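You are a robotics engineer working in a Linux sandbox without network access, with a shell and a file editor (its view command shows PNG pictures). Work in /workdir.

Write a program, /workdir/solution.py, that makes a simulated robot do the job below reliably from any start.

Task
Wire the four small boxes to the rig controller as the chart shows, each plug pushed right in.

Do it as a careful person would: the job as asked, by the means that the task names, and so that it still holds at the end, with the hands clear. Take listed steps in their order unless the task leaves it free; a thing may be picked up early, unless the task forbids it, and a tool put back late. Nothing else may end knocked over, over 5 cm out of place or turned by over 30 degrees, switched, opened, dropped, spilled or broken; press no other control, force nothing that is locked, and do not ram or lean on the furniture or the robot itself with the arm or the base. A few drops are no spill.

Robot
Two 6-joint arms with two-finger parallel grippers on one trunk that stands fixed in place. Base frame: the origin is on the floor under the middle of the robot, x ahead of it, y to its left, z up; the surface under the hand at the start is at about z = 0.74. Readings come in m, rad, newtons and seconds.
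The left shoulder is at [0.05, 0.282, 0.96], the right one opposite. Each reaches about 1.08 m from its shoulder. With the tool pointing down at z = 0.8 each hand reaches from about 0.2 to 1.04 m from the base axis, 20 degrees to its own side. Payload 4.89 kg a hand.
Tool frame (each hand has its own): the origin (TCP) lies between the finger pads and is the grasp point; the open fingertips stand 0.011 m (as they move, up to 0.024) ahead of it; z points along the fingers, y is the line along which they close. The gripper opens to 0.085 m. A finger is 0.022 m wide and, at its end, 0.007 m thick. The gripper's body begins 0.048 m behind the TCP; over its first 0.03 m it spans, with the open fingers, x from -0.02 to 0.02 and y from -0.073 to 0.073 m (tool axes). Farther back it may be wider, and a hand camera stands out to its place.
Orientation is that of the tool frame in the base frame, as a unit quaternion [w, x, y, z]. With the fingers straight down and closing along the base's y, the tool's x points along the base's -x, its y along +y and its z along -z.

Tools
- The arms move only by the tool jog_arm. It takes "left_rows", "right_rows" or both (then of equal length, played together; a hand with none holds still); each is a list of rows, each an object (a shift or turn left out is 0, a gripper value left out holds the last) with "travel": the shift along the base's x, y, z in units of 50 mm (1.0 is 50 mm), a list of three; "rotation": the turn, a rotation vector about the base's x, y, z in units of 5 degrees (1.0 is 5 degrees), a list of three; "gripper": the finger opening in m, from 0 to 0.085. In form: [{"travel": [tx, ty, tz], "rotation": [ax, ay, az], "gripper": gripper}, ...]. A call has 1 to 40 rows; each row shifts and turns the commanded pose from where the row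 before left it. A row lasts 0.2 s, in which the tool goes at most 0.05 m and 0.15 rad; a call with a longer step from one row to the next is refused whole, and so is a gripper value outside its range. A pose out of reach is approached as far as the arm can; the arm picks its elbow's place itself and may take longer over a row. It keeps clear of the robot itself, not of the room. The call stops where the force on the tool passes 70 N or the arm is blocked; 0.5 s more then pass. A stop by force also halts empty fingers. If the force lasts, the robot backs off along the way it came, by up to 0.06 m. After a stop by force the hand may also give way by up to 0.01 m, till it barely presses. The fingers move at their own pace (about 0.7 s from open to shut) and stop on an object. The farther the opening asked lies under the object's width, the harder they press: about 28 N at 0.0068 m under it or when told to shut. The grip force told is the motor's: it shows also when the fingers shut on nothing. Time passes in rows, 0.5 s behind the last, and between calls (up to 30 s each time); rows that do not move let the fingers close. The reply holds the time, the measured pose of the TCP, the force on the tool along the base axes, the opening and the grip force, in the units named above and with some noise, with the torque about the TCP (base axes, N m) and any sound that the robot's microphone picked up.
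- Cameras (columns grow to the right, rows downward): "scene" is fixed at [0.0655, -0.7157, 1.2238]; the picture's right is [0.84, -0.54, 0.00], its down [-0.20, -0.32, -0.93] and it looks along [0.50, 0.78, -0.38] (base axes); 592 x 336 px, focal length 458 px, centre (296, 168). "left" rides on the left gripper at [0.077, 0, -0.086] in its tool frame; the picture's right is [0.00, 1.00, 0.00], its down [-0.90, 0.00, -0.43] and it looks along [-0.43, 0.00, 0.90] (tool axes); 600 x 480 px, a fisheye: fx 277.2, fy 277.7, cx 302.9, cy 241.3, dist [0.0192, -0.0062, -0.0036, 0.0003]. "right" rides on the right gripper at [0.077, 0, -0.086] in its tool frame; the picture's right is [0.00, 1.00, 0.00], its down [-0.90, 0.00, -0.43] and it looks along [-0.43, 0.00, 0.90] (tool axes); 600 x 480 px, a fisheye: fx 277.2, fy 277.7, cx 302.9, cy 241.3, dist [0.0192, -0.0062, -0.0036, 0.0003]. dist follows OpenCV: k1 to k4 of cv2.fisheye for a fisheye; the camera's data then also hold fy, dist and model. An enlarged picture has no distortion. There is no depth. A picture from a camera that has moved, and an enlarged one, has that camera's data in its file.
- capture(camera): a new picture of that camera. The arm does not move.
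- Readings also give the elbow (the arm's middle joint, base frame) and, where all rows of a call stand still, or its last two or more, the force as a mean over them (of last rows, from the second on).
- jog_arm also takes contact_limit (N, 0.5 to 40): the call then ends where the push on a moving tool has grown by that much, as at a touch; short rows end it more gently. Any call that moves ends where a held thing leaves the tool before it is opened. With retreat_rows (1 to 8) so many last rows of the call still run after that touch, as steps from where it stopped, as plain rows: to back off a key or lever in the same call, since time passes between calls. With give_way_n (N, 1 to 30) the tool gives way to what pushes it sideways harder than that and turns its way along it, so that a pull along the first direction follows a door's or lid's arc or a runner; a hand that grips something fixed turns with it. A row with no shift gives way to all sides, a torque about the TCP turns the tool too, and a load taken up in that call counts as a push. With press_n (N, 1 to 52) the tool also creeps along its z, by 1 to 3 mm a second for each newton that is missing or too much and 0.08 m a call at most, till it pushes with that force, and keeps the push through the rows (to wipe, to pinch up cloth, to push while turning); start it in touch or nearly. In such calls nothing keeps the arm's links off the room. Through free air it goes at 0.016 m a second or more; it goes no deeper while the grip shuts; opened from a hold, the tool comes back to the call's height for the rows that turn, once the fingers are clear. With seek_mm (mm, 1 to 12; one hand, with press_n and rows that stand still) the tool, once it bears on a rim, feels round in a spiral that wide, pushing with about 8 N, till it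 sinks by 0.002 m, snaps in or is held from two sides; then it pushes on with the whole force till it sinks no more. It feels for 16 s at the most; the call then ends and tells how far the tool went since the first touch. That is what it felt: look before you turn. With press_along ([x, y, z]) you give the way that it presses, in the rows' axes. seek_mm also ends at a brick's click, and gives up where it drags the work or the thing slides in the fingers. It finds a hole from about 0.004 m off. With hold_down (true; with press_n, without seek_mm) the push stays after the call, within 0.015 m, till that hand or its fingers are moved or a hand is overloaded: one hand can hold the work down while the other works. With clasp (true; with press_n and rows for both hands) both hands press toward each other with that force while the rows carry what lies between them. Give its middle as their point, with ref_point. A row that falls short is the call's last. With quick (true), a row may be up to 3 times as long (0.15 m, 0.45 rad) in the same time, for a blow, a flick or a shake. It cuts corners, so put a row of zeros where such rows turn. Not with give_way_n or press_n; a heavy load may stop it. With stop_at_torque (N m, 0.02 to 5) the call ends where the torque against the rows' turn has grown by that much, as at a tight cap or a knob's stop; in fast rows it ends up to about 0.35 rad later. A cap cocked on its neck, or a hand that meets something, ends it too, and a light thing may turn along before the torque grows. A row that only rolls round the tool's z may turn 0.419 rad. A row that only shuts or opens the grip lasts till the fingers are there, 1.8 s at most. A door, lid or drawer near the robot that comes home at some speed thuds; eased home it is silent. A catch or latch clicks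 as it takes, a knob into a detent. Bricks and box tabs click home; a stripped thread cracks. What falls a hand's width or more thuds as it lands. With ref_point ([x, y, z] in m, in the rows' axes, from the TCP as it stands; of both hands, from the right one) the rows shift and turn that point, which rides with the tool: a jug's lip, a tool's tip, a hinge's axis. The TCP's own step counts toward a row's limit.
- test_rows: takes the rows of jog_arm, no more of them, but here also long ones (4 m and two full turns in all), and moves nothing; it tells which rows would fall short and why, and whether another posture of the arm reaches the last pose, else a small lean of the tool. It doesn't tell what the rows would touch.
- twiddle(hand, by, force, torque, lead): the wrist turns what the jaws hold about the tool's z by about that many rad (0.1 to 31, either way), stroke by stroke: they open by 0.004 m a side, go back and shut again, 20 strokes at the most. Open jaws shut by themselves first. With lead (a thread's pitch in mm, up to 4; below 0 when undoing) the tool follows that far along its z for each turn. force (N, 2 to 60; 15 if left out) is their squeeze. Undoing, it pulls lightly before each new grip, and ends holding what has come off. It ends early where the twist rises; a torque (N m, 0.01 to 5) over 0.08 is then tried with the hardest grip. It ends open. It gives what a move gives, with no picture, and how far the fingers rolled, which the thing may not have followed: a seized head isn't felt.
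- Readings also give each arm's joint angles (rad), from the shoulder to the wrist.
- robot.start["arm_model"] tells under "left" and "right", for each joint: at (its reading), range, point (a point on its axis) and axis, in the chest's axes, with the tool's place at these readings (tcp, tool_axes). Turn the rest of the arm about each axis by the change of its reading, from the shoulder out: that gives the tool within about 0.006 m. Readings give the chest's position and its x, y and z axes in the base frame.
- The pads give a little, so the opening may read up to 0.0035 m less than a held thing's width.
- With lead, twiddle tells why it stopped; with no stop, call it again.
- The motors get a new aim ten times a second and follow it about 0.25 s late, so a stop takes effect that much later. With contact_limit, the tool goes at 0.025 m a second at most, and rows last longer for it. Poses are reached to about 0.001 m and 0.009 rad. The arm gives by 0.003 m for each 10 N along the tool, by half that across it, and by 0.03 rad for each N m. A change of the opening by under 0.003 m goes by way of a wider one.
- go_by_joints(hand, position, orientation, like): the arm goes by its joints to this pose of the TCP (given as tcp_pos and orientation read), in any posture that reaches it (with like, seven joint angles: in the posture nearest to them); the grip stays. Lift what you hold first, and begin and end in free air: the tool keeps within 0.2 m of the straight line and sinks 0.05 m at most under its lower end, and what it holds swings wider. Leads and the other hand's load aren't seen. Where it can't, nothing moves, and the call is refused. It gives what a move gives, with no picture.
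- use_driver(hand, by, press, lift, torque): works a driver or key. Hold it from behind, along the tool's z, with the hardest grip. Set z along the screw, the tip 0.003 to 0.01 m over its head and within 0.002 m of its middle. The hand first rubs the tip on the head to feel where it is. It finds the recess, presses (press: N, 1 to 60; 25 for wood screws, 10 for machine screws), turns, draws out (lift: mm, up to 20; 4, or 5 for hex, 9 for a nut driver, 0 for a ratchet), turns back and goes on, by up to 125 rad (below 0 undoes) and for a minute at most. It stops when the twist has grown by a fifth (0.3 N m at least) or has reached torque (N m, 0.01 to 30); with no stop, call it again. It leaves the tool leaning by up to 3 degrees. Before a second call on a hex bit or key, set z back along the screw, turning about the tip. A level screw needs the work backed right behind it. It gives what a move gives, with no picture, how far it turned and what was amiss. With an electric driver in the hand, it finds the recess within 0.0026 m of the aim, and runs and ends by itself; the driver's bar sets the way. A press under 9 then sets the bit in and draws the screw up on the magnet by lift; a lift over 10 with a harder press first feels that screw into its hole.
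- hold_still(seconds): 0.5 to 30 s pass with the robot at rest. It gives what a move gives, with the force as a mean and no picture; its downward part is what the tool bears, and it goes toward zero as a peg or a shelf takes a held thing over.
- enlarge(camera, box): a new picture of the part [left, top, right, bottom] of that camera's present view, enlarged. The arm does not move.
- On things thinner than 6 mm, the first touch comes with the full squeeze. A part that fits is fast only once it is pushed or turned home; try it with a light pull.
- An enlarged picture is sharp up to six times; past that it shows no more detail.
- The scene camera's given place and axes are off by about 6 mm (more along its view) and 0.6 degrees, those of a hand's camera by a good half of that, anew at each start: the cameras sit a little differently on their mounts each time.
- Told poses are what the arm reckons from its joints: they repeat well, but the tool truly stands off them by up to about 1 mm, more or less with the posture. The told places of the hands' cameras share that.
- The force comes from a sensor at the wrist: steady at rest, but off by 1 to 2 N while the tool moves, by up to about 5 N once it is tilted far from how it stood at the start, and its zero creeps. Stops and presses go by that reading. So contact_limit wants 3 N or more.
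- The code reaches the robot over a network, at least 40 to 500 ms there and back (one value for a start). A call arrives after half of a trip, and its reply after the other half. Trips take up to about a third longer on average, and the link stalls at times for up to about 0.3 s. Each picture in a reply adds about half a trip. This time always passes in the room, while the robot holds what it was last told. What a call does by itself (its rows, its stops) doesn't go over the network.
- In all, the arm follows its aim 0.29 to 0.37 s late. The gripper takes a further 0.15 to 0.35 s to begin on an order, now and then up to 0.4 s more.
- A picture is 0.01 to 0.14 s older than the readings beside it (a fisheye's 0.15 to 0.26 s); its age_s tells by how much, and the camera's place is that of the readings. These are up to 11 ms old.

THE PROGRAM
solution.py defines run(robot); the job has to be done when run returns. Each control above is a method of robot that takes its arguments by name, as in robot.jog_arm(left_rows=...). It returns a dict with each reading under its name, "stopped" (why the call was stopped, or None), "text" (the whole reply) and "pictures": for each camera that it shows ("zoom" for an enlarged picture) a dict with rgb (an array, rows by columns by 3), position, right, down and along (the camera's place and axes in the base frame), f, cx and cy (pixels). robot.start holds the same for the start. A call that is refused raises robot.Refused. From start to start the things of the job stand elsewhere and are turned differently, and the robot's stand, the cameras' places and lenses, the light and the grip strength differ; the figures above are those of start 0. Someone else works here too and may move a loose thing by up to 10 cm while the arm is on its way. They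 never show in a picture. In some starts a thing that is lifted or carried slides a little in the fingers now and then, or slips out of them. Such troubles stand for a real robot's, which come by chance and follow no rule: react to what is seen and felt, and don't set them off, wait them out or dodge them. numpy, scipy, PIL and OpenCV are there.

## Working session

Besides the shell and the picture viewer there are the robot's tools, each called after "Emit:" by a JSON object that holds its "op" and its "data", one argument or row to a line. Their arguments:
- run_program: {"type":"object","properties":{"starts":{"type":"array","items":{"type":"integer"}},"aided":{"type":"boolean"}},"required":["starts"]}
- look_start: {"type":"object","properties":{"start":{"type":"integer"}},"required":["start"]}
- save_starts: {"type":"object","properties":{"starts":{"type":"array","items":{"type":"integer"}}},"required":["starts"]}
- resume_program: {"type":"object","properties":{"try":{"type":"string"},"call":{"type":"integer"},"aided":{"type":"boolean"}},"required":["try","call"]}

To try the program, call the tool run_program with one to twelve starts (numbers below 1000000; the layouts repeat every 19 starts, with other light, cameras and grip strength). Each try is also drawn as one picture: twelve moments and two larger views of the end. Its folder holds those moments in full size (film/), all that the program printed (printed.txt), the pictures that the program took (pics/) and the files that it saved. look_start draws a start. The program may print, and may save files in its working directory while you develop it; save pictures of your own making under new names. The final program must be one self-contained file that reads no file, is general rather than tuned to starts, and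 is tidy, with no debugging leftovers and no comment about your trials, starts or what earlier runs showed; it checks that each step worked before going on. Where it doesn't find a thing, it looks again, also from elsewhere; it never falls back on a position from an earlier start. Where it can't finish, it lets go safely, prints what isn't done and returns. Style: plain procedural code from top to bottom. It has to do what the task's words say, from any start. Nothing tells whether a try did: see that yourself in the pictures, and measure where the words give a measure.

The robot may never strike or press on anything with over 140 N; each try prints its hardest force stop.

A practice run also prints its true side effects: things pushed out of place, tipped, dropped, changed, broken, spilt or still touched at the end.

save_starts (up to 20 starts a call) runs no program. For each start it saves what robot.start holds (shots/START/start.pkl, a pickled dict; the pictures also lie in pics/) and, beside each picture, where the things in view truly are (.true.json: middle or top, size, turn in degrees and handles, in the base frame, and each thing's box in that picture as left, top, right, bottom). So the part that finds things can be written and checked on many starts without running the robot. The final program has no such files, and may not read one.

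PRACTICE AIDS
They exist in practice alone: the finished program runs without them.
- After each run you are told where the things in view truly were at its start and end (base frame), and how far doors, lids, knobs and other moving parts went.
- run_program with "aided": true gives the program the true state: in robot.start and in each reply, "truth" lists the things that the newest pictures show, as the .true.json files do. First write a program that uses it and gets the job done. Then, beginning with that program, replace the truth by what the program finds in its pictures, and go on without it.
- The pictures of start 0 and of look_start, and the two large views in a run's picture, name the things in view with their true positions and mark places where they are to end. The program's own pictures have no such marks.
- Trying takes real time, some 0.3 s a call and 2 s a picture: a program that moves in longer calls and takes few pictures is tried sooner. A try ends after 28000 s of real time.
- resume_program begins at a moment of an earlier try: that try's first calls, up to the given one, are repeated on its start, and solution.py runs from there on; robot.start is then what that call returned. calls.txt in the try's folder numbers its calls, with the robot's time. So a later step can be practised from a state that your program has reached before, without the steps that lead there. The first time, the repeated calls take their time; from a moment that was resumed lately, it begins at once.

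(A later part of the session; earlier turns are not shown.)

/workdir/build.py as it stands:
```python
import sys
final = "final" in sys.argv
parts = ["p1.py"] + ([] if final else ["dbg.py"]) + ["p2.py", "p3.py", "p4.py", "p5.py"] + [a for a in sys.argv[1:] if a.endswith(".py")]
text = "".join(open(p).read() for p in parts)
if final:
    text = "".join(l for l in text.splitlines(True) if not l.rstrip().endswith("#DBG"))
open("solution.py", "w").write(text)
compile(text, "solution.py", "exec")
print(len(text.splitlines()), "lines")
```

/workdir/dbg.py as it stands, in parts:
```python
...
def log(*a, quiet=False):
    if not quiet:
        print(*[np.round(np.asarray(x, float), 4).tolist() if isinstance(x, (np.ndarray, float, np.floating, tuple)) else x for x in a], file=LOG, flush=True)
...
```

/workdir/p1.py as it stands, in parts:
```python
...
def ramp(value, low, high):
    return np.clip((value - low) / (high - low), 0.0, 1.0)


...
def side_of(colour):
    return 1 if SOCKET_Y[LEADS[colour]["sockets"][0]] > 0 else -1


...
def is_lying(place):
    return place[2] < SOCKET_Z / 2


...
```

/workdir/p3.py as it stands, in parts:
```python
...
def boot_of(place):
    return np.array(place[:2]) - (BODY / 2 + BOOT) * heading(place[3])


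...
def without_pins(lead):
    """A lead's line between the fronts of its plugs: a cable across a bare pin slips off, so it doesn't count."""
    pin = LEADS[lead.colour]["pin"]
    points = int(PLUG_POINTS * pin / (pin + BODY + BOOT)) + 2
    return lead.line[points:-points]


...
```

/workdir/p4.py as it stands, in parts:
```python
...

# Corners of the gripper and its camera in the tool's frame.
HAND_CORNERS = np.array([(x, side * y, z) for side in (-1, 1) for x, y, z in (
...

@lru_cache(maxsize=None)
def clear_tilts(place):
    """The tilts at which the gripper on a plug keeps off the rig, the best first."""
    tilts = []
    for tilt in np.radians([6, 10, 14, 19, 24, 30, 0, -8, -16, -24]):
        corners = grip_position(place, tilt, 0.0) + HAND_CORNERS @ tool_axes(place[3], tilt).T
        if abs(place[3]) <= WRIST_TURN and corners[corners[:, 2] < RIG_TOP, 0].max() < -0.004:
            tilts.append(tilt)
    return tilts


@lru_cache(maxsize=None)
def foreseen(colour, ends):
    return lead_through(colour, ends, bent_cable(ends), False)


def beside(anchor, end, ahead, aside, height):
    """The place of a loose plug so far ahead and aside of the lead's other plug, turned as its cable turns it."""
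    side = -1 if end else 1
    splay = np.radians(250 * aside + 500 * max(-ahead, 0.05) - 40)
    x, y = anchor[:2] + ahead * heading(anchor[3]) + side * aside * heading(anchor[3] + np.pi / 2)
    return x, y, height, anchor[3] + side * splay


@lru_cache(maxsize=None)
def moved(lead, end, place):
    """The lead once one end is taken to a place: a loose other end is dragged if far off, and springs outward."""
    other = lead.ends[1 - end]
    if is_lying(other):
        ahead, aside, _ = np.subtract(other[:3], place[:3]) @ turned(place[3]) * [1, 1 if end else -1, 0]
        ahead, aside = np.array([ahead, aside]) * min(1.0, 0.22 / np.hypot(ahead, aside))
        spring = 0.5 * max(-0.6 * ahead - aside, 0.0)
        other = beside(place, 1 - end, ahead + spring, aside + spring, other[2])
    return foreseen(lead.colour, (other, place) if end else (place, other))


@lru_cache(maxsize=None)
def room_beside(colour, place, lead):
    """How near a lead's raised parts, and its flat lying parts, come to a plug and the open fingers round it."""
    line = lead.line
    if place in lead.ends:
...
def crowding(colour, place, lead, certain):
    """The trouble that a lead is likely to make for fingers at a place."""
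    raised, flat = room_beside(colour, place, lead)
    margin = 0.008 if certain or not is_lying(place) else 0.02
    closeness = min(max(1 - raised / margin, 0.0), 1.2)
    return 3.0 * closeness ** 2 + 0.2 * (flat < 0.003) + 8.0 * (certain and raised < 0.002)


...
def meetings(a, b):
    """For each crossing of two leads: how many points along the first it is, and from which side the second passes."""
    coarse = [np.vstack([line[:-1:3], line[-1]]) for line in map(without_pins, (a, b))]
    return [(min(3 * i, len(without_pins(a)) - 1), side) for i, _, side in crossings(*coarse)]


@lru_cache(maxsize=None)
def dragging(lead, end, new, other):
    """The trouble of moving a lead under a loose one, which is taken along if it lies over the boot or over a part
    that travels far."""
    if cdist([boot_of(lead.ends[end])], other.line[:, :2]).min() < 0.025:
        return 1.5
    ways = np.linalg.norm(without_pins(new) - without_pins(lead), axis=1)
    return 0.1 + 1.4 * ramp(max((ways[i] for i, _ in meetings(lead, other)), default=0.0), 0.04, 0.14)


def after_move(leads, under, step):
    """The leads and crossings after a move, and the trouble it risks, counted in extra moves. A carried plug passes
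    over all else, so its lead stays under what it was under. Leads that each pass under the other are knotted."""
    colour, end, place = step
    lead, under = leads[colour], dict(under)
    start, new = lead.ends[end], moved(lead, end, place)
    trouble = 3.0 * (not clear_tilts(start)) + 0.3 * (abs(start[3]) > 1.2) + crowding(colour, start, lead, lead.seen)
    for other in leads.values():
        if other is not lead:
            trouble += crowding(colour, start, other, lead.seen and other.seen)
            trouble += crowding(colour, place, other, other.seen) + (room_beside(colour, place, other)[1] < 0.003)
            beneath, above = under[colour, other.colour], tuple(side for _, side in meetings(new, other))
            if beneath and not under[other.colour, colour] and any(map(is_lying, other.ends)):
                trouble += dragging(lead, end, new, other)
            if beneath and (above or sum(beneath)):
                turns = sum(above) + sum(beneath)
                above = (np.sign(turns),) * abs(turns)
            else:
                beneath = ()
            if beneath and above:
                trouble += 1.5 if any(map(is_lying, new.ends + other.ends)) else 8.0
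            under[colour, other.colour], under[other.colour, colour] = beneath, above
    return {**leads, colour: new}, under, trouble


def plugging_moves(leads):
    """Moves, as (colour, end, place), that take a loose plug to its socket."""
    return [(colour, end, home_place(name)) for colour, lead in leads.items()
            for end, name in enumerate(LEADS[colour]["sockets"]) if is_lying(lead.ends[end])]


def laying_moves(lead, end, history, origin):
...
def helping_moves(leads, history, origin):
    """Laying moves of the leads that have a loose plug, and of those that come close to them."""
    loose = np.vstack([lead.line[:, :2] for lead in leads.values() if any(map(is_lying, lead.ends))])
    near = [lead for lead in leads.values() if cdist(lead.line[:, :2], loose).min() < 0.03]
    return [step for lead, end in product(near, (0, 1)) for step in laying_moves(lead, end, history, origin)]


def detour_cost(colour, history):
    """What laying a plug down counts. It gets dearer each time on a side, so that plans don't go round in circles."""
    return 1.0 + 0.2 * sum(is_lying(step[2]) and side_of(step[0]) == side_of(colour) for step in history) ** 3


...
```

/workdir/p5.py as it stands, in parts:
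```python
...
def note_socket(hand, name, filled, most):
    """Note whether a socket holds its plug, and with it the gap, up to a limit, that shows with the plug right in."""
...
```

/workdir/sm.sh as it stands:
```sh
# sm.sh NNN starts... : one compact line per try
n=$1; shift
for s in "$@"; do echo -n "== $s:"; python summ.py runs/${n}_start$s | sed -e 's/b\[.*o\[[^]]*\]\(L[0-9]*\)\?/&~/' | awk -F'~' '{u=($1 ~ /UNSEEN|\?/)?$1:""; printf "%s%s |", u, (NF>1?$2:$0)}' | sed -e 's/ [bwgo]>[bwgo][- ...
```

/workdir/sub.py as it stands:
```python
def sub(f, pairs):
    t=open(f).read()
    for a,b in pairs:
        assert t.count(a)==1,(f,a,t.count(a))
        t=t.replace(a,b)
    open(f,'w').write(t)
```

```bash
cd /workdir && cp p4.py old/p4_c.py && python - <<'E'
from sub import sub
s=open('p4.py').read()
a=s.index('@lru_cache(maxsize=None)\ndef dragging'); b=s.index('def plugging_moves')
s=s[:a]+'''def dragging(lead, end, new, other):
    """The trouble of moving a lead under a loose one, which is taken along if it lies over the boot or over a part
    that travels far."""
    if cdist([boot_of(lead.ends[end])], other.line[:, :2]).min() < 0.025:
        return 1.5
    ways = np.linalg.norm(without_pins(new) - without_pins(lead), axis=1)
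    return 0.1 + 1.4 * ramp(max((ways[i] for i, _ in meetings(lead, other)), default=0.0), 0.04, 0.14)


@lru_cache(maxsize=None)
def move_past(lead, end, place, other, beneath, above):
    """The trouble that a move risks with another lead, and the lead's passes beneath and above that one afterwards.
    A carried plug passes over all else, so its lead stays under what it was under. Leads that each pass under the
    other are knotted."""
    colour, new = lead.colour, moved(lead, end, place)
    trouble = crowding(colour, lead.ends[end], other, lead.seen and other.seen)
    trouble += crowding(colour, place, other, other.seen) + (room_beside(colour, place, other)[1] < 0.003)
    if beneath and not above and any(map(is_lying, other.ends)):
        trouble += dragging(lead, end, new, other)
    above = tuple(side for _, side in meetings(new, other))
    if not beneath or not (above or sum(beneath)):
        return trouble, (), above
    turns = sum(above) + sum(beneath)
    if turns:
        trouble += 1.5 if any(map(is_lying, new.ends + other.ends)) else 8.0
    return trouble, beneath, (np.sign(turns),) * abs(turns)


def after_move(leads, under, step):
    """The leads and crossings after a move, and the trouble it risks, counted in extra moves."""
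    colour, end, place = step
    lead, under = leads[colour], dict(under)
    start = lead.ends[end]
    trouble = 3.0 * (not clear_tilts(start)) + 0.3 * (abs(start[3]) > 1.2) + crowding(colour, start, lead, lead.seen)
    for other in leads:
        if other != colour:
            passes = under[colour, other], under[other, colour]
            risk, under[colour, other], under[other, colour] = move_past(lead, end, place, leads[other], *passes)
            trouble += risk
    return {**leads, colour: moved(lead, end, place)}, under, trouble


'''+s[b:]
a=s.index('def detour_cost')
s=s[:a]+'''@lru_cache(maxsize=None)
def trouble_ahead(a, b, a_under, b_under):
    """The least trouble that two leads make for each other if their loose plugs are just plugged in."""
    troubles = []
    for lead, other, passes in ((a, b, (a_under, b_under)), (b, a, (b_under, a_under))):
        for _, end, place in plugging_moves({lead.colour: lead}):
            trouble, *after = move_past(lead, end, place, other, *passes)
            troubles.append(trouble + trouble_ahead(moved(lead, end, place), other, *after))
    return min(troubles, default=0.0)


def detour_cost(leads, step, history):
    """What it counts to lay a plug down. That gets dearer each time on a side, so as not to go round in circles."""
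    colour, end, place = step
    if not is_lying(place):
        return 0.0
    detours = sum(is_lying(earlier[2]) and side_of(earlier[0]) == side_of(colour) for earlier in history)
    return (1.0 if is_lying(leads[colour].ends[end]) else 2.5) + 0.2 * detours ** 3


def best_move(leads, under, choices, history, origin):
    """Of the choices, the one that begins the least troublesome way to plug all in; None if there is none.
    The search lays loose plugs aside only where trouble lies ahead, and only for so long."""
    for remembered in (foreseen, moved, room_beside, meetings, move_past, trouble_ahead):
        remembered.cache_clear()
    queue, known, serial, branchings = [(0.0, 0, 0.0, None, leads, under)], set(), count(1), 0
    while queue:
        outlook, _, cost, first, leads, under = heappop(queue)
        key = (*leads.values(), *under.values())
        if key in known:
            continue
        known.add(key)
        steps = plugging_moves(leads) if first else choices
        if not steps:
            log("   plan", len(known), "cost", cost)  #DBG
            return first
        if first and outlook > cost + 0.9 and branchings < BRANCH:
            branchings += 1
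            steps += [step for step in helping_moves(leads, history, origin) if is_lying(leads[step[0]].ends[step[1]])]
        for step in steps:
            new, passes, trouble = after_move(leads, under, step)
            trouble += detour_cost(leads, step, history)
            if not first:
                tries_in_a_row = len(list(takewhile(lambda earlier: earlier[:2] == step[:2], history[::-1])))
                trouble = 1.05 * trouble + 0.1 * tries_in_a_row ** 2
            ahead = sum(min(trouble_ahead(new[a], new[b], passes[a, b], passes[b, a]), CAP)
                        for a, b in combinations(new, 2))
            heappush(queue, (cost + trouble + ahead, -next(serial), cost + trouble, first or step, new, passes))
    return None
'''
open('p4.py','w').write(s.replace('# Corners of the gripper','import os; BRANCH, CAP = int(os.environ.get("BR", 100)), float(os.environ.get("CAP", 2.5))\n# Corners of the gripper'))
E
(OMP_NUM_THREADS=1 timeout 560 python bench.py new 0 30 > v/new0.txt & OMP_NUM_THREADS=1 timeout 560 python bench.py new 30 60 > v/new1.txt; wait); cat v/new0.txt v/new1.txt | awk '$2!="n8" && $2!="n9" || $3!~/worst0/' | cut -c1-170
```

```text
16 n11 worst0.2 tot0.3 knot0 t21 o0@-174,-211 g1 b1 b0 w0@-189,135 g0@-55,-67 w0 w1 g0 o0 o1
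17 n11 worst0.1 tot0.1 knot0 t13 w1@-193,-95 b1@-73,111 g0 o0@-85,-128 g1 b0 w1 o0 o1 w0 b1
21 n10 worst0.3 tot0.4 knot0 t4 g0@-81,12 o0@-150,-194 b0 b1 w0 g0 g1 o0 o1 w1(0.3)
23 n10 worst1.0 tot1.7 knot0 t31 b1@-196,117(0.3) b0 w0 w1 b1 g0@-163,-108(1.0) o1 o0(0.3) g0 g1
27 n10 worst0.9 tot1.0 knot0 t8 w1@-182,-102 b1 b0 w0@-176,102(0.9) g0 w1 w0 g1 o0 o1
28 n9 worst1.0 tot1.8 knot0 t10 b1 b0 w0 o1(0.5) g1@-93,-189 o0(1.0) g0 g1 w1(0.3)
29 n10 worst0.1 tot0.1 knot0 t6 o0@-69,-219 o1 g0 g1 b0 w0@-197,98 b1 w0 w1 o0
MEAN moves 9.10  worst>2.5: 0 worst>7: 0 knots 0  >14 moves 0  time mean 5.9 max 31
30 n10 worst0.9 tot1.1 knot0 t4 w1@-191,119 o0@-55,-58 b1 b0 w0 w1 g1(0.9) o1 o0 g0
34 n10 worst0.6 tot0.6 knot0 t3 o0@-58,-235 b0 b1@-76,125(0.6) w1 g1 w0 g0 o0 o1 b1
35 n9 worst1.0 tot1.2 knot0 t6 g1@-185,-141 o1 g0 o0 g1 w1(1.0) w0 b0 b1
36 n10 worst0.1 tot0.1 knot0 t3 w0@-137,48 o1@-64,-262 g1 b1 b0 w0 w1 g0 o0 o1
37 n10 worst0.3 tot0.5 knot0 t6 b1@-85,44 g1 o1@-171,-172(0.3) o0 g0 o1 w0 b0 b1 w1
38 n10 worst0.8 tot0.8 knot0 t19 b1 b0 w0 o0@-186,34 g1@-85,-159 w1 g0 o1(0.8) o0 g1
40 n10 worst0.3 tot0.3 knot0 t9 w0@-159,77(0.3) b0 g0@-193,126 b1 w0 w1 o0 o1 g0 g1
48 n10 worst0.2 tot0.4 knot0 t12 o0@-169,-228 g1 o0 o1 g0 b1 b0@-76,110 w0 b0 w1
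52 n9 worst1.0 tot1.0 knot0 t5 o1 o0 b0 b1 g1(1.0) g0@-55,-47 w0 w1 g0
53 n10 worst1.3 tot1.4 knot0 t9 b1@-84,242 w1 w0 b1 b0 g0 o1@-149,-246 o0 g1(1.3) o1
56 n8 worst1.1 tot2.0 knot0 t6 w1(0.6) g0 o0(1.1) o1 g1 w0 b1 b0(0.3)
59 n10 worst0.3 tot0.3 knot0 t4 w0@-113,25 o0@-67,-234 b0 b1 w0 w1 g1 g0(0.3) o0 o1
MEAN moves 8.97  worst>2.5: 0 worst>7: 0 knots 0  >14 moves 0  time mean 5.0 max 23
```

```bash
cd /workdir && python - <<'E'
from sub import sub
sub('p4.py',[('import os; BRANCH, CAP = int(os.environ.get("BR", 100)), float(os.environ.get("CAP", 2.5))\n',''),('branchings < BRANCH','branchings < 100'),(', CAP)',', 2.5)')])
E
grep -n "def make_move" -A 40 p5.py; (OMP_NUM_THREADS=1 python bench.py new 60 160 > v/new2.txt 2>&1 & OMP_NUM_THREADS=1 python bench.py old 60 160 old/p3_b.py old/p4_b.py > v/old2.txt 2>&1 &) ; sed -n 1,75p p4.py | grep -n "lru_cache\|^def "
```

```text
167:def make_move(hand, leads, under, step, history, filled):
168-    """Take a plug to its socket or to a spot on the table. One that won't go in is laid down for a fresh grip.
169-    One that points away from the rig is gripped backwards and turned as far as the wrist allows. One that is on its
170-    side is set on an edge, each time the other one, to fall flat."""
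171-    def free_spot():
172-        aside = best_move(leads, under, laying_moves(leads[colour], end, history, hand.origin), history, hand.origin)
173-        return aside[2] if aside else start
174-
175-    colour, end, place = step
176-    name, start = LEADS[colour]["sockets"][end], leads[colour].ends[end]
177-    backwards = np.sign(start[3]) * (abs(start[3]) > WRIST_TURN)
178-    start = (*start[:3], start[3] - np.pi * backwards)
179-    tries = sum(earlier[:2] == step[:2] for earlier in history)
180-    grip = take(hand, colour, start, tries)
181-    if grip is None:
182-        return
183-    if backwards:
184-        x, y, z, _ = free_spot()
185-        log("   TURN", (x, y, z))  #DBG
186-        lay_down(hand, colour, grip, [(min(x, -0.1), y, z, -backwards * WRIST_TURN), start])
187-    elif is_lying(start) and grip.width != LEADS[colour]["width"]:
188-        x, y, _, _ = free_spot()
189-        log("   TIP", (x, y), (-1) ** tries)  #DBG
190-        lay_down(hand, colour, grip, [(min(x, -0.09), np.clip(y, -0.2, 0.2), 0.016, 0.0)], 0.7 * (-1) ** tries)
191-    elif is_lying(place):
192-        if not is_lying(start):
193-            draw_out(hand, colour)
194-        lay_down(hand, colour, grip, [place, start] if is_lying(start) else [place])
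195-    elif push_in(hand, name, grip):
196-        let_go(hand, colour)
197-    else:
198-        draw_out(hand, colour)
199-        lay_down(hand, colour, grip, [free_spot(), start])
200-    if not (is_lying(start) and is_lying(place)):
201-        note_socket(hand, name, filled, 0.0)
202-
203-
204-# ---------------------------------------------------------------- the job
205-
206-def hand_for(hands, colour):
207-    """The hand on a lead's side of the rig, with the other one out of its way."""
11:def grip_position(place, tilt, lift):
17:@lru_cache(maxsize=None)
18:def clear_tilts(place):
28:@lru_cache(maxsize=None)
29:def foreseen(colour, ends):
33:def beside(anchor, end, ahead, aside, height):
41:@lru_cache(maxsize=None)
42:def moved(lead, end, place):
53:@lru_cache(maxsize=None)
54:def room_beside(colour, place, lead):
70:def crowding(colour, place, lead, certain):
```

```bash
cd /workdir && python - <<'E'
from sub import sub
sub('p5.py',[('''    if grip is None:
        return
    if backwards:
''','''    if grip is None:
        note_socket(hand, name, filled, 0.0)
        return
    if backwards:
''')])
E
python build.py && python -c "print([(s,s%19) for s in (2019,2020,2038,2057,2007,2010,2015,2011,2012,2009,2013,2014)])"
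```

```text
1052 lines
[(2019, 5), (2020, 6), (2038, 5), (2057, 5), (2007, 12), (2010, 15), (2015, 1), (2011, 16), (2012, 17), (2009, 14), (2013, 18), (2014, 0)]
```

Emit:
{"op": "run_program", "data": {
  "starts": [2019,2020,2038,2057,2007,2010,2015,2011,2012,2009,2013,2014],
  "aided": true
}}

```text
start 2019: the program ran to its end; ended at 578 s after 336 calls; force stops 0; side effects: none; picture: runs/024_start2019/film.png
truly, at the start (base frame, m): blue lead middle [0.287, 0.239, 0.743]; blue plug middle [0.353, 0.335, 0.747], turned -56.0 degrees; blue plug middle [0.4, 0.265, 0.747], turned -56.0 degrees; white lead middle [0.31, 0.032, 0.743]; white plug middle [0.404, 0.081, 0.746], turned -86.0 degrees; white plug middle [0.41, -0.003, 0.746], turned -86.0 degrees; green lead middle [0.282, -0.006, 0.744]; green plug middle [0.383, -0.048, 0.747], turned -88.0 degrees; green plug middle [0.379, 0.037, 0.747], turned -90.0 degrees; orange lead middle [0.261, -0.155, 0.743]; orange plug middle [0.366, -0.178, 0.746], turned -79.0 degrees; orange plug middle [0.35, -0.096, 0.746], turned -79.0 degrees; wiring chart middle [0.723, 0.074, 0.873], turned -85.0 degrees
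truly, at the end (base frame, m): blue lead middle [0.371, 0.222, 0.763]; blue plug middle [0.467, 0.32, 0.78], turned -90.0 degrees; blue plug middle [0.467, 0.125, 0.78], turned -90.0 degrees; white lead middle [0.365, 0.164, 0.764]; white plug middle [0.456, 0.243, 0.78], turned -90.0 degrees; white plug middle [0.456, 0.085, 0.78], turned -90.0 degrees; green lead middle [0.366, -0.034, 0.762]; green plug middle [0.459, -0.113, 0.78], turned -90.0 degrees; green plug middle [0.459, 0.045, 0.78], turned -90.0 degrees; orange lead middle [0.365, -0.113, 0.764]; orange plug middle [0.457, -0.19, 0.78], turned -90.0 degrees; orange plug middle [0.457, -0.035, 0.78], turned -90.0 degrees; sensor barrel middle [0.398, -0.43, 0.761], turned -90.0 degrees; red light board middle [0.292, -0.448, 0.76], turned -90.0 degrees; sensor leaflet middle [0.617, -0.55, 0.873], turned -90.0 degrees; diffuser ring middle [0.398, -0.35, 0.746], turned -90.0 degrees
Done: all eight plugs are right in.

start 2020: the program ran to its end; ended at 599 s after 318 calls; force stops 0; side effects: none; picture: runs/024_start2020/film.png
truly, at the start (base frame, m): blue lead middle [0.299, 0.297, 0.743]; blue plug middle [0.396, 0.36, 0.747], turned -78.0 degrees; blue plug middle [0.414, 0.278, 0.747], turned -78.0 degrees; white lead middle [0.325, 0.18, 0.743]; white plug middle [0.43, 0.163, 0.746], turned -123.0 degrees; white plug middle [0.385, 0.092, 0.746], turned -123.0 degrees; green lead middle [0.262, -0.046, 0.743]; green plug middle [0.367, -0.066, 0.747], turned -78.0 degrees; green plug middle [0.35, 0.016, 0.747], turned -78.0 degrees; orange lead middle [0.299, -0.182, 0.743]; orange plug middle [0.4, -0.216, 0.746], turned -85.0 degrees; orange plug middle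 [0.393, -0.132, 0.746], turned -85.0 degrees; wiring chart middle [0.767, 0.108, 0.873], turned -93.0 degrees; diffuser ring middle [0.398, -0.35, 0.746], turned -90.0 degrees; sensor barrel middle [0.398, -0.43, 0.761], turned -90.0 degrees
truly, at the end (base frame, m): blue lead middle [0.371, 0.223, 0.764]; blue plug middle [0.467, 0.32, 0.78], turned -90.0 degrees; blue plug middle [0.467, 0.125, 0.78], turned -90.0 degrees; white lead middle [0.366, 0.165, 0.761]; white plug middle [0.456, 0.243, 0.78], turned -90.0 degrees; white plug middle [0.456, 0.085, 0.78], turned -91.0 degrees; green lead middle [0.366, -0.034, 0.762]; green plug middle [0.459, -0.113, 0.78], turned -90.0 degrees; green plug middle [0.459, 0.045, 0.78], turned -90.0 degrees; orange lead middle [0.365, -0.112, 0.763]; orange plug middle [0.457, -0.19, 0.78], turned -91.0 degrees; orange plug middle [0.457, -0.035, 0.78], turned -90.0 degrees; sensor barrel middle [0.398, -0.43, 0.761], turned -90.0 degrees; red light board middle [0.292, -0.448, 0.76], turned -90.0 degrees; sensor leaflet middle [0.617, -0.55, 0.873], turned -90.0 degrees; diffuser ring middle [0.398, -0.35, 0.746], turned -90.0 degrees
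Done: all eight plugs are right in.

start 2038: the program ran to its end; ended at 706 s after 335 calls; force stops 0; side effects: none; picture: runs/024_start2038/film.png
truly, at the start (base frame, m): blue lead middle [0.287, 0.239, 0.743]; blue plug middle [0.353, 0.335, 0.747], turned -56.0 degrees; blue plug middle [0.4, 0.265, 0.747], turned -56.0 degrees; white lead middle [0.31, 0.032, 0.743]; white plug middle [0.404, 0.081, 0.746], turned -86.0 degrees; white plug middle [0.41, -0.003, 0.746], turned -86.0 degrees; green lead middle [0.282, -0.006, 0.744]; green plug middle [0.383, -0.048, 0.747], turned -88.0 degrees; green plug middle [0.379, 0.037, 0.747], turned -90.0 degrees; orange lead middle [0.261, -0.155, 0.743]; orange plug middle [0.366, -0.178, 0.746], turned -79.0 degrees; orange plug middle [0.35, -0.096, 0.746], turned -79.0 degrees; wiring chart middle [0.723, 0.074, 0.873], turned -85.0 degrees; diffuser ring middle [0.398, -0.35, 0.746], turned -90.0 degrees
truly, at the end (base frame, m): blue lead middle [0.371, 0.222, 0.762]; blue plug middle [0.467, 0.32, 0.78], turned -90.0 degrees; blue plug middle [0.467, 0.125, 0.78], turned -90.0 degrees; white lead middle [0.366, 0.164, 0.763]; white plug middle [0.457, 0.243, 0.78], turned -90.0 degrees; white plug middle [0.457, 0.085, 0.78], turned -90.0 degrees; green lead middle [0.366, -0.034, 0.762]; green plug middle [0.459, -0.113, 0.78], turned -90.0 degrees; green plug middle [0.459, 0.045, 0.78], turned -90.0 degrees; orange lead middle [0.365, -0.113, 0.763]; orange plug middle [0.457, -0.19, 0.78], turned -90.0 degrees; orange plug middle [0.457, -0.035, 0.78], turned -90.0 degrees; sensor barrel middle [0.398, -0.43, 0.761], turned -90.0 degrees; red light board middle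 [0.292, -0.448, 0.76], turned -90.0 degrees; sensor leaflet middle [0.617, -0.55, 0.873], turned -90.0 degrees; diffuser ring middle [0.398, -0.35, 0.746], turned -90.0 degrees
Done: all eight plugs are right in.

start 2057: the program ran to its end; ended at 728 s after 335 calls; force stops 0; side effects: none; picture: runs/024_start2057/film.png
truly, at the start (base frame, m): blue lead middle [0.287, 0.239, 0.743]; blue plug middle [0.353, 0.335, 0.747], turned -56.0 degrees; blue plug middle [0.4, 0.265, 0.747], turned -56.0 degrees; white lead middle [0.31, 0.032, 0.743]; white plug middle [0.404, 0.081, 0.746], turned -86.0 degrees; white plug middle [0.41, -0.003, 0.746], turned -86.0 degrees; green lead middle [0.282, -0.006, 0.744]; green plug middle [0.383, -0.048, 0.747], turned -88.0 degrees; green plug middle [0.379, 0.037, 0.747], turned -90.0 degrees; orange lead middle [0.261, -0.155, 0.743]; orange plug middle [0.366, -0.178, 0.746], turned -79.0 degrees; orange plug middle [0.35, -0.096, 0.746], turned -79.0 degrees; wiring chart middle [0.723, 0.074, 0.873], turned -85.0 degrees; diffuser ring middle [0.398, -0.35, 0.746], turned -90.0 degrees; sensor barrel middle [0.398, -0.43, 0.761], turned -90.0 degrees; green light board middle [0.292, -0.352, 0.76], turned -90.0 degrees
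truly, at the end (base frame, m): blue lead middle [0.371, 0.223, 0.763]; blue plug middle [0.467, 0.32, 0.78], turned -90.0 degrees; blue plug middle [0.467, 0.125, 0.78], turned -90.0 degrees; white lead middle [0.365, 0.164, 0.764]; white plug middle [0.456, 0.243, 0.78], turned -89.0 degrees; white plug middle [0.456, 0.085, 0.78], turned -90.0 degrees; green lead middle [0.366, -0.034, 0.763]; green plug middle [0.458, -0.113, 0.78], turned -90.0 degrees; green plug middle [0.458, 0.045, 0.781], turned -90.0 degrees; orange lead middle [0.365, -0.113, 0.764]; orange plug middle [0.457, -0.19, 0.78], turned -90.0 degrees; orange plug middle [0.457, -0.035, 0.78], turned -90.0 degrees; sensor barrel middle [0.398, -0.43, 0.761], turned -90.0 degrees; red light board middle [0.292, -0.448, 0.76], turned -90.0 degrees; sensor leaflet middle [0.617, -0.55, 0.873], turned -90.0 degrees; diffuser ring middle [0.398, -0.35, 0.746], turned -90.0 degrees
Done: all eight plugs are right in.

start 2007: the program ran to its end; ended at 747 s after 383 calls; force stops 0; side effects: none; picture: runs/024_start2007/film.png
truly, at the start (base frame, m): blue lead middle [0.297, 0.234, 0.742]; blue plug middle [0.399, 0.289, 0.747], turned -83.0 degrees; blue plug middle [0.41, 0.205, 0.748], turned -83.0 degrees; white lead middle [0.409, 0.208, 0.743]; white plug middle [0.506, 0.27, 0.746], turned -99.0 degrees; white plug middle [0.494, 0.187, 0.746], turned -99.0 degrees; green lead middle [0.397, 0.043, 0.743]; green plug middle [0.496, 0.0, 0.747], turned -90.0 degrees; green plug middle [0.496, 0.084, 0.747], turned -91.0 degrees; orange lead middle [0.359, -0.026, 0.744]; orange plug middle [0.465, -0.039, 0.746], turned -73.0 degrees; orange plug middle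 [0.441, 0.042, 0.747], turned -74.0 degrees; diffuser ring middle [0.498, -0.3, 0.746], turned -90.0 degrees; wiring chart middle [0.809, 0.174, 0.873], turned -89.0 degrees; green light board middle [0.392, -0.302, 0.76], turned -90.0 degrees; sensor barrel middle [0.498, -0.38, 0.761], turned -90.0 degrees
truly, at the end (base frame, m): blue lead middle [0.471, 0.273, 0.764]; blue plug middle [0.567, 0.37, 0.78], turned -90.0 degrees; blue plug middle [0.567, 0.175, 0.78], turned -90.0 degrees; white lead middle [0.471, 0.193, 0.762]; white plug middle [0.556, 0.293, 0.78], turned -90.0 degrees; white plug middle [0.556, 0.135, 0.781], turned -90.0 degrees; green lead middle [0.466, 0.016, 0.761]; green plug middle [0.559, -0.063, 0.78], turned -90.0 degrees; green plug middle [0.559, 0.095, 0.78], turned -90.0 degrees; orange lead middle [0.465, -0.062, 0.762]; orange plug middle [0.557, -0.14, 0.78], turned -90.0 degrees; orange plug middle [0.557, 0.015, 0.78], turned -90.0 degrees; red light board middle [0.392, -0.398, 0.76], turned -90.0 degrees; camera module middle [0.383, -0.475, 0.751], turned -85.0 degrees; blue light board middle [0.392, -0.35, 0.76], turned -90.0 degrees; sensor barrel middle [0.498, -0.38, 0.761], turned -90.0 degrees
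Done: all eight plugs are right in.

start 2010: the program ran to its end; ended at 604 s after 335 calls; force stops 0; side effects: none; picture: runs/024_start2010/film.png
truly, at the start (base frame, m): blue lead middle [0.304, 0.14, 0.744]; blue plug middle [0.412, 0.179, 0.747], turned -93.0 degrees; blue plug middle [0.412, 0.094, 0.747], turned -91.0 degrees; white lead middle [0.36, 0.198, 0.743]; white plug middle [0.465, 0.216, 0.746], turned -104.0 degrees; white plug middle [0.445, 0.134, 0.746], turned -103.0 degrees; green lead middle [0.363, -0.036, 0.743]; green plug middle [0.455, -0.092, 0.747], turned -98.0 degrees; green plug middle [0.468, -0.009, 0.747], turned -99.0 degrees; orange lead middle [0.262, -0.088, 0.743]; orange plug middle [0.347, -0.153, 0.746], turned -104.0 degrees; orange plug middle [0.367, -0.071, 0.747], turned -105.0 degrees; wiring chart middle [0.764, 0.004, 0.873], turned -96.0 degrees; diffuser ring middle [0.448, -0.4, 0.746], turned -90.0 degrees
truly, at the end (base frame, m): blue lead middle [0.42, 0.172, 0.765]; blue plug middle [0.517, 0.27, 0.78], turned -90.0 degrees; blue plug middle [0.517, 0.075, 0.78], turned -90.0 degrees; white lead middle [0.416, 0.114, 0.761]; white plug middle [0.506, 0.193, 0.78], turned -90.0 degrees; white plug middle [0.507, 0.035, 0.78], turned -90.0 degrees; green lead middle [0.416, -0.084, 0.762]; green plug middle [0.509, -0.163, 0.78], turned -90.0 degrees; green plug middle [0.509, -0.005, 0.78], turned -90.0 degrees; orange lead middle [0.415, -0.163, 0.763]; orange plug middle [0.507, -0.24, 0.78], turned -90.0 degrees; orange plug middle [0.507, -0.085, 0.78], turned -90.0 degrees; sensor barrel middle [0.448, -0.48, 0.761], turned -90.0 degrees; green light board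 middle [0.342, -0.402, 0.76], turned -90.0 degrees; red light board middle [0.342, -0.498, 0.76], turned -90.0 degrees; diffuser ring middle [0.448, -0.4, 0.746], turned -90.0 degrees
Done: all eight plugs are right in.

start 2015: the program ran to its end; ended at 640 s after 352 calls; force stops 0; side effects: none; picture: runs/024_start2015/film.png
truly, at the start (base frame, m): blue lead middle [0.339, 0.259, 0.743]; blue plug middle [0.454, 0.245, 0.747], turned -118.0 degrees; blue plug middle [0.415, 0.171, 0.747], turned -118.0 degrees; white lead middle [0.387, 0.142, 0.743]; white plug middle [0.491, 0.121, 0.746], turned -125.0 degrees; white plug middle [0.444, 0.052, 0.746], turned -125.0 degrees; green lead middle [0.422, -0.091, 0.744]; green plug middle [0.528, -0.084, 0.747], turned -62.0 degrees; green plug middle [0.492, -0.007, 0.747], turned -63.0 degrees; orange lead middle [0.37, -0.179, 0.743]; orange plug middle [0.461, -0.233, 0.746], turned -97.0 degrees; orange plug middle [0.472, -0.148, 0.747], turned -99.0 degrees; diffuser ring middle [0.498, -0.4, 0.746], turned -90.0 degrees; sensor barrel middle [0.498, -0.48, 0.761], turned -90.0 degrees; green light board middle [0.392, -0.402, 0.76], turned -90.0 degrees; wiring chart middle [0.835, -0.031, 0.873], turned -82.0 degrees
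truly, at the end (base frame, m): blue lead middle [0.471, 0.173, 0.764]; blue plug middle [0.567, 0.27, 0.78], turned -90.0 degrees; blue plug middle [0.567, 0.075, 0.78], turned -90.0 degrees; white lead middle [0.467, 0.116, 0.761]; white plug middle [0.556, 0.193, 0.78], turned -90.0 degrees; white plug middle [0.556, 0.035, 0.78], turned -91.0 degrees; green lead middle [0.465, -0.084, 0.764]; green plug middle [0.559, -0.163, 0.78], turned -90.0 degrees; green plug middle [0.559, -0.005, 0.78], turned -90.0 degrees; orange lead middle [0.465, -0.163, 0.762]; orange plug middle [0.557, -0.24, 0.78], turned -90.0 degrees; orange plug middle [0.557, -0.085, 0.78], turned -90.0 degrees; blue light board middle [0.392, -0.45, 0.76], turned -90.0 degrees; green light board middle [0.392, -0.402, 0.76], turned -90.0 degrees; red light board middle [0.392, -0.498, 0.76], turned -90.0 degrees; sensor barrel middle [0.498, -0.48, 0.761], turned -90.0 degrees
Done: all eight plugs are right in.

start 2011: the program ran to its end; ended at 625 s after 337 calls; force stops 0; side effects: none; picture: runs/024_start2011/film.png
truly, at the start (base frame, m): blue lead middle [0.237, 0.165, 0.741]; blue plug middle [0.34, 0.217, 0.747], turned -84.0 degrees; blue plug middle [0.349, 0.133, 0.748], turned -84.0 degrees; white lead middle [0.352, 0.147, 0.743]; white plug middle [0.454, 0.202, 0.746], turned -101.0 degrees; white plug middle [0.438, 0.12, 0.746], turned -101.0 degrees; green lead middle [0.377, -0.099, 0.743]; green plug middle [0.48, -0.129, 0.747], turned -83.0 degrees; green plug middle [0.47, -0.045, 0.747], turned -83.0 degrees; orange lead middle [0.253, -0.079, 0.742]; orange plug middle [0.359, -0.094, 0.747], turned -75.0 degrees; orange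 plug middle [0.337, -0.013, 0.746], turned -75.0 degrees; wiring chart middle [0.8, 0.019, 0.873], turned -86.0 degrees; diffuser ring middle [0.448, -0.35, 0.746], turned -90.0 degrees; green light board middle [0.342, -0.352, 0.76], turned -90.0 degrees; sensor barrel middle [0.448, -0.43, 0.761], turned -90.0 degrees
truly, at the end (base frame, m): blue lead middle [0.421, 0.222, 0.764]; blue plug middle [0.517, 0.32, 0.78], turned -90.0 degrees; blue plug middle [0.517, 0.125, 0.78], turned -90.0 degrees; white lead middle [0.42, 0.145, 0.762]; white plug middle [0.506, 0.243, 0.78], turned -90.0 degrees; white plug middle [0.506, 0.085, 0.78], turned -90.0 degrees; green lead middle [0.416, -0.034, 0.762]; green plug middle [0.509, -0.113, 0.78], turned -90.0 degrees; green plug middle [0.509, 0.045, 0.78], turned -90.0 degrees; orange lead middle [0.415, -0.112, 0.764]; orange plug middle [0.507, -0.19, 0.78], turned -90.0 degrees; orange plug middle [0.507, -0.035, 0.78], turned -90.0 degrees; sensor barrel middle [0.448, -0.43, 0.761], turned -90.0 degrees; red light board middle [0.342, -0.448, 0.76], turned -90.0 degrees; blue light board middle [0.342, -0.4, 0.76], turned -90.0 degrees; green light board middle [0.342, -0.352, 0.76], turned -90.0 degrees
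Done: all eight plugs are right in.

start 2012: the program ran to its end; ended at 562 s after 319 calls; force stops 0; side effects: none; picture: runs/024_start2012/film.png
truly, at the start (base frame, m): blue lead middle [0.341, 0.206, 0.743]; blue plug middle [0.416, 0.294, 0.747], turned -62.0 degrees; blue plug middle [0.456, 0.22, 0.747], turned -62.0 degrees; white lead middle [0.375, 0.09, 0.743]; white plug middle [0.477, 0.117, 0.746], turned -99.0 degrees; white plug middle [0.465, 0.034, 0.746], turned -99.0 degrees; green lead middle [0.308, 0.045, 0.744]; green plug middle [0.403, -0.006, 0.747], turned -95.0 degrees; green plug middle [0.411, 0.078, 0.747], turned -96.0 degrees; orange lead middle [0.249, -0.093, 0.742]; orange plug middle [0.338, -0.151, 0.746], turned -100.0 degrees; orange plug middle [0.352, -0.068, 0.746], turned -100.0 degrees; diffuser ring middle [0.448, -0.4, 0.746], turned -90.0 degrees; wiring chart middle [0.807, 0.0, 0.873], turned -96.0 degrees; green light board middle [0.342, -0.402, 0.76], turned -90.0 degrees
truly, at the end (base frame, m): blue lead middle [0.421, 0.172, 0.764]; blue plug middle [0.517, 0.27, 0.78], turned -90.0 degrees; blue plug middle [0.517, 0.075, 0.78], turned -90.0 degrees; white lead middle [0.416, 0.114, 0.76]; white plug middle [0.506, 0.193, 0.78], turned -90.0 degrees; white plug middle [0.506, 0.035, 0.78], turned -90.0 degrees; green lead middle [0.416, -0.084, 0.762]; green plug middle [0.508, -0.163, 0.779], turned -90.0 degrees; green plug middle [0.508, -0.005, 0.78], turned -90.0 degrees; orange lead middle [0.416, -0.163, 0.76]; orange plug middle [0.507, -0.24, 0.78], turned -90.0 degrees; orange plug middle [0.507, -0.085, 0.78], turned -90.0 degrees; sensor barrel middle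 [0.448, -0.48, 0.761], turned -90.0 degrees; blue light board middle [0.342, -0.45, 0.76], turned -90.0 degrees; green light board middle [0.342, -0.402, 0.76], turned -90.0 degrees; red light board middle [0.342, -0.498, 0.76], turned -90.0 degrees
Done: all eight plugs are right in.

start 2009: the program ran to its end; ended at 637 s after 318 calls; force stops 0; side effects: none; picture: runs/024_start2009/film.png
truly, at the start (base frame, m): blue lead middle [0.37, 0.192, 0.743]; blue plug middle [0.48, 0.225, 0.747], turned -94.0 degrees; blue plug middle [0.474, 0.141, 0.747], turned -94.0 degrees; white lead middle [0.421, -0.01, 0.743]; white plug middle [0.503, 0.057, 0.746], turned -73.0 degrees; white plug middle [0.527, -0.024, 0.746], turned -75.0 degrees; green lead middle [0.438, -0.121, 0.744]; green plug middle [0.541, -0.152, 0.747], turned -83.0 degrees; green plug middle [0.533, -0.068, 0.747], turned -85.0 degrees; orange lead middle [0.46, -0.166, 0.743]; orange plug middle [0.564, -0.189, 0.746], turned -78.0 degrees; orange plug middle [0.549, -0.107, 0.746], turned -79.0 degrees; diffuser ring middle [0.548, -0.45, 0.746], turned -90.0 degrees; green light board middle [0.442, -0.452, 0.76], turned -90.0 degrees; blue light board middle [0.442, -0.5, 0.76], turned -90.0 degrees; sensor barrel middle [0.548, -0.53, 0.761], turned -90.0 degrees
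truly, at the end (base frame, m): blue lead middle [0.521, 0.123, 0.764]; blue plug middle [0.617, 0.22, 0.78], turned -90.0 degrees; blue plug middle [0.617, 0.025, 0.78], turned -90.0 degrees; white lead middle [0.516, 0.064, 0.761]; white plug middle [0.606, 0.143, 0.78], turned -90.0 degrees; white plug middle [0.606, -0.015, 0.78], turned -90.0 degrees; green lead middle [0.515, -0.134, 0.763]; green plug middle [0.608, -0.213, 0.78], turned -90.0 degrees; green plug middle [0.608, -0.055, 0.78], turned -90.0 degrees; orange lead middle [0.515, -0.213, 0.761]; orange plug middle [0.607, -0.29, 0.78], turned -90.0 degrees; orange plug middle [0.607, -0.135, 0.78], turned -90.0 degrees; green light board middle [0.442, -0.452, 0.76], turned -90.0 degrees; blue light board middle [0.442, -0.5, 0.76], turned -90.0 degrees; red light board middle [0.442, -0.548, 0.76], turned -90.0 degrees; sensor barrel middle [0.548, -0.53, 0.761], turned -90.0 degrees
Done: all eight plugs are right in.

start 2013: the program ran to its end; ended at 564 s after 318 calls; force stops 0; side effects: none; picture: runs/024_start2013/film.png
truly, at the start (base frame, m): blue lead middle [0.416, 0.256, 0.743]; blue plug middle [0.525, 0.295, 0.747], turned -92.0 degrees; blue plug middle [0.522, 0.211, 0.747], turned -92.0 degrees; white lead middle [0.36, 0.105, 0.743]; white plug middle [0.459, 0.144, 0.746], turned -92.0 degrees; white plug middle [0.456, 0.06, 0.746], turned -92.0 degrees; green lead middle [0.442, 0.04, 0.745]; green plug middle [0.501, 0.011, 0.747], turned -120.0 degrees; green plug middle [0.542, 0.084, 0.747], turned -120.0 degrees; orange lead middle [0.382, -0.215, 0.743]; orange plug middle [0.467, -0.279, 0.746], turned -104.0 degrees; orange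 plug middle [0.487, -0.198, 0.746], turned -104.0 degrees; diffuser ring middle [0.498, -0.4, 0.746], turned -90.0 degrees; green light board middle [0.392, -0.402, 0.76], turned -90.0 degrees; sensor barrel middle [0.498, -0.48, 0.761], turned -90.0 degrees; blue light board middle [0.392, -0.45, 0.76], turned -90.0 degrees
truly, at the end (base frame, m): blue lead middle [0.47, 0.172, 0.765]; blue plug middle [0.567, 0.27, 0.78], turned -90.0 degrees; blue plug middle [0.567, 0.075, 0.78], turned -90.0 degrees; white lead middle [0.465, 0.115, 0.763]; white plug middle [0.556, 0.193, 0.78], turned -89.0 degrees; white plug middle [0.556, 0.035, 0.781], turned -92.0 degrees; green lead middle [0.483, -0.11, 0.771]; green plug middle [0.559, -0.163, 0.78], turned -90.0 degrees; green plug middle [0.558, -0.005, 0.78], turned -90.0 degrees; orange lead middle [0.465, -0.163, 0.761]; orange plug middle [0.557, -0.24, 0.78], turned -90.0 degrees; orange plug middle [0.557, -0.085, 0.78], turned -90.0 degrees; blue light board middle [0.392, -0.45, 0.76], turned -90.0 degrees; red light board middle [0.392, -0.498, 0.76], turned -90.0 degrees; green light board middle [0.392, -0.402, 0.76], turned -90.0 degrees; sensor barrel middle [0.498, -0.48, 0.761], turned -90.0 degrees
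Done: all eight plugs are right in.

start 2014: the program ran to its end; ended at 572 s after 335 calls; force stops 0; side effects: none; picture: runs/024_start2014/film.png
truly, at the start (base frame, m): blue lead middle [0.334, 0.149, 0.743]; blue plug middle [0.393, 0.248, 0.747], turned -52.0 degrees; blue plug middle [0.445, 0.182, 0.747], turned -52.0 degrees; white lead middle [0.305, 0.072, 0.744]; white plug middle [0.404, 0.114, 0.746], turned -89.0 degrees; white plug middle [0.403, 0.03, 0.746], turned -92.0 degrees; green lead middle [0.388, -0.026, 0.743]; green plug middle [0.484, -0.061, 0.747], turned -94.0 degrees; green plug middle [0.49, 0.023, 0.747], turned -94.0 degrees; orange lead middle [0.369, -0.135, 0.743]; orange plug middle [0.427, -0.224, 0.746], turned -123.0 degrees; orange plug middle [0.473, -0.154, 0.746], turned -123.0 degrees; diffuser ring middle [0.448, -0.4, 0.746], turned -90.0 degrees; wiring chart middle [0.782, 0.079, 0.873], turned -96.0 degrees; green light board middle [0.342, -0.402, 0.76], turned -90.0 degrees; sensor barrel middle [0.448, -0.48, 0.761], turned -90.0 degrees
truly, at the end (base frame, m): blue lead middle [0.42, 0.172, 0.765]; blue plug middle [0.517, 0.27, 0.78], turned -90.0 degrees; blue plug middle [0.517, 0.075, 0.78], turned -90.0 degrees; white lead middle [0.416, 0.114, 0.762]; white plug middle [0.506, 0.193, 0.78], turned -90.0 degrees; white plug middle [0.506, 0.035, 0.78], turned -90.0 degrees; green lead middle [0.415, -0.094, 0.766]; green plug middle [0.509, -0.163, 0.78], turned -90.0 degrees; green plug middle [0.508, -0.005, 0.781], turned -90.0 degrees; orange lead middle [0.415, -0.163, 0.763]; orange plug middle [0.507, -0.24, 0.78], turned -90.0 degrees; orange plug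 middle [0.507, -0.085, 0.78], turned -90.0 degrees; sensor barrel middle [0.448, -0.48, 0.761], turned -90.0 degrees; blue light board middle [0.342, -0.45, 0.76], turned -90.0 degrees; green light board middle [0.342, -0.402, 0.76], turned -90.0 degrees; red light board middle [0.342, -0.498, 0.76], turned -90.0 degrees
Done: all eight plugs are right in.
```

```bash
cd /workdir; bash sm.sh 024 2019 2020 2038 2057 2007 2010 2015 2011 2012 2009 2013 2014 | cut -c1-900; for f in v/old2.txt v/new2.txt; do echo $f; wc -l < $f; awk '{w=substr($3,6)+0} w>2.5 || $1=="MEAN"' $f | cut -c1-260; done
```

```text
== 2019: | c2.6 o0@-161,-184 touch(z26) touch(z27) | c1.9 g0@-173,55 high | c0.5 b1 | c0.4 w0 | c0.6 g1 | c1.3 w1 | c1.0 b0 | c1.1 g0 | c0.0 o0 | c0.0 o1 | |
== 2020: | c2.0 o0@-78,-232 | c1.0 g1 | c1.0 o0 gap-1.0 | c1.0 o1 | c1.0 w1 | c1.0 g0 | c1.0 w0 | c0.0 b1 gap-1.0 | c0.0 b0 s1.2 | gap-1.0 gap-0.75 |
== 2038: | c2.6 o0@-161,-184 | c1.8 g0@-173,55 | c0.4 b1 JOGF [-1.3, -1.0, 0.3] 0.0 ['went: [0.0, 0.0, 0.0]', 'stopped in row 3 (left hand): it sank and bears aga short0.8 gap-0.75 | c0.6 w0 | c0.6 g1 | c1.8 w1 | c1.5 b0 | c1.9 g0 {socket FORCE 0.8} | c0.0 o0 {socket FORCE 0.8} | c0.0 o1 gap-0.75 {socket FORCE 0.8} | gap-0.75 gap-0.75 |
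== 2057: | c2.8 o0@-159,-202 | c2.0 g0@-175,57 | c0.6 b1 s5.5 gap-0.75 | c0.6 w0 | c0.6 g1 | c1.3 w1 | c1.5 b0 short0.6 | c0.8 o0 | c1.0 o1 gap-0.75 | c1.1 g0 | gap-0.75 |
== 2007: | c2.8 b1@-157,6 | c1.6 o1 gap-0.75 | c1.5 g1@-61,-161 | c0.3 w1 | c0.3 w0 | c1.9 o0 | c1.9 g0 | c1.8 g1 | c1.8 b0 | c4.1 w1@-76,128 JOGF [0.3, -0.2, 0.6] 0.0 ['heard: pop'] gap58.5(m0.0) | c0.4 w1 | c0.3 b1 short1.4 | |
== 2010: | c4.1 g1@-87,-192 | c2.8 b1 | c2.6 w1@-162,68 | c4.2 o0 | c1.6 o1 gap-0.75 | c1.1 g1 | c1.1 g0 | c1.3 b0 | c0.0 w0 | c0.0 w1 | gap-0.75 |
== 2015: | c3.7 w1@-196,74 touch(z28) | c3.0 o0@-105,-99 high | c1.7 b0 | c3.2 g1 | c2.6 g0 | c2.2 o0 | c1.2 o1 | c2.3 w0@-181,116 | c0.9 b1 s2.7 gap-0.75 | c0.2 w1 HELD [2.1, 0.2, 0.2] -1.0 tilt 90 thick 13 | c0.6 w0 high | gap-0.75 |
== 2011: | c2.6 b1@-101,-24 | c1.1 o1@-142,-264 | c0.6 g1 HELD [2.3, -0.1, -0.7] -1.0 tilt 90 thick 15 | c0.4 w1 | c0.4 w0 | c0.4 b1 touch(z26) | c0.4 g0 HELD [2.1, 0.3, -0.4] 0.0 tilt 89 thick 15 | c0.0 o0 gap-0.75 | c0.0 o1 | c0.0 b0 touch(z26) | gap-0.75 gap-0.75 |
== 2012: | c1.7 w0@-52,150 touch(z26) | c0.5 o0 touch(z26) | c0.5 o1 | c0.5 w1 | c0.3 g0 | c0.0 b1 | c0.0 b0 s2.1 | c0.0 g1 | c0.0 w0 | |
== 2009: | c2.4 o1@-124,-254 | c1.2 w1 | c1.1 g1 HELD [2.6, 0.5, -0.4] 0.0 tilt 94 thick 18 | c0.9 g0 | c0.9 o0 | c1.0 o1 gap-0.75 | c1.0 w0 | c0.1 b1 | c0.0 b0 JOGF [-3.3, -0.1, -0.6] 0.0 ['went: [0.0, 0.0, 0.0]', 'stopped in row 3 (left hand): it sank and bears again short0.8 | |
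== 2013: | c1.1 b1@-79,229 | c0.0 o0 gap-1.0 | c0.0 o1 gap-0.75 | c0.0 g1 gap-0.75 | c0.0 g0 | c0.0 w1 | c0.0 w0 | c0.0 b1 JOGF [-0.6, -0.3, 0.7] 0.0 ['went: [0.0, -0.0, 0.0]', 'stopped in row 3 (left hand): it sank and bears ag short0.7 gap-1.0 | c0.0 b0 | gap-0.75 gap-1.0 gap-1.0 |
== 2014: | c2.6 g1@-58,-41 touch(z26) | c1.6 o0 gap-0.75 | c1.6 g1 | c1.6 g0 gap-0.75 | c1.5 o1 | c1.5 w1 | c1.4 b1 s7.8 gap-0.75 | c1.4 w0@-76,130 | c0.0 b0 JOGF [-2.0, -0.3, -0.7] 0.0 ['went: [0.0, -0.0, 0.0]', 'stopped in row 3 (left hand): it sank and bears a short0.7 gap-0.75 | c0.0 w0 | gap-0.75 gap-0.75 gap-0.75 gap-0.75 |
v/old2.txt
101
MEAN moves 8.98  worst>2.5: 0 worst>7: 0 knots 0  >14 moves 0  time mean 5.2 max 27
v/new2.txt
24
```

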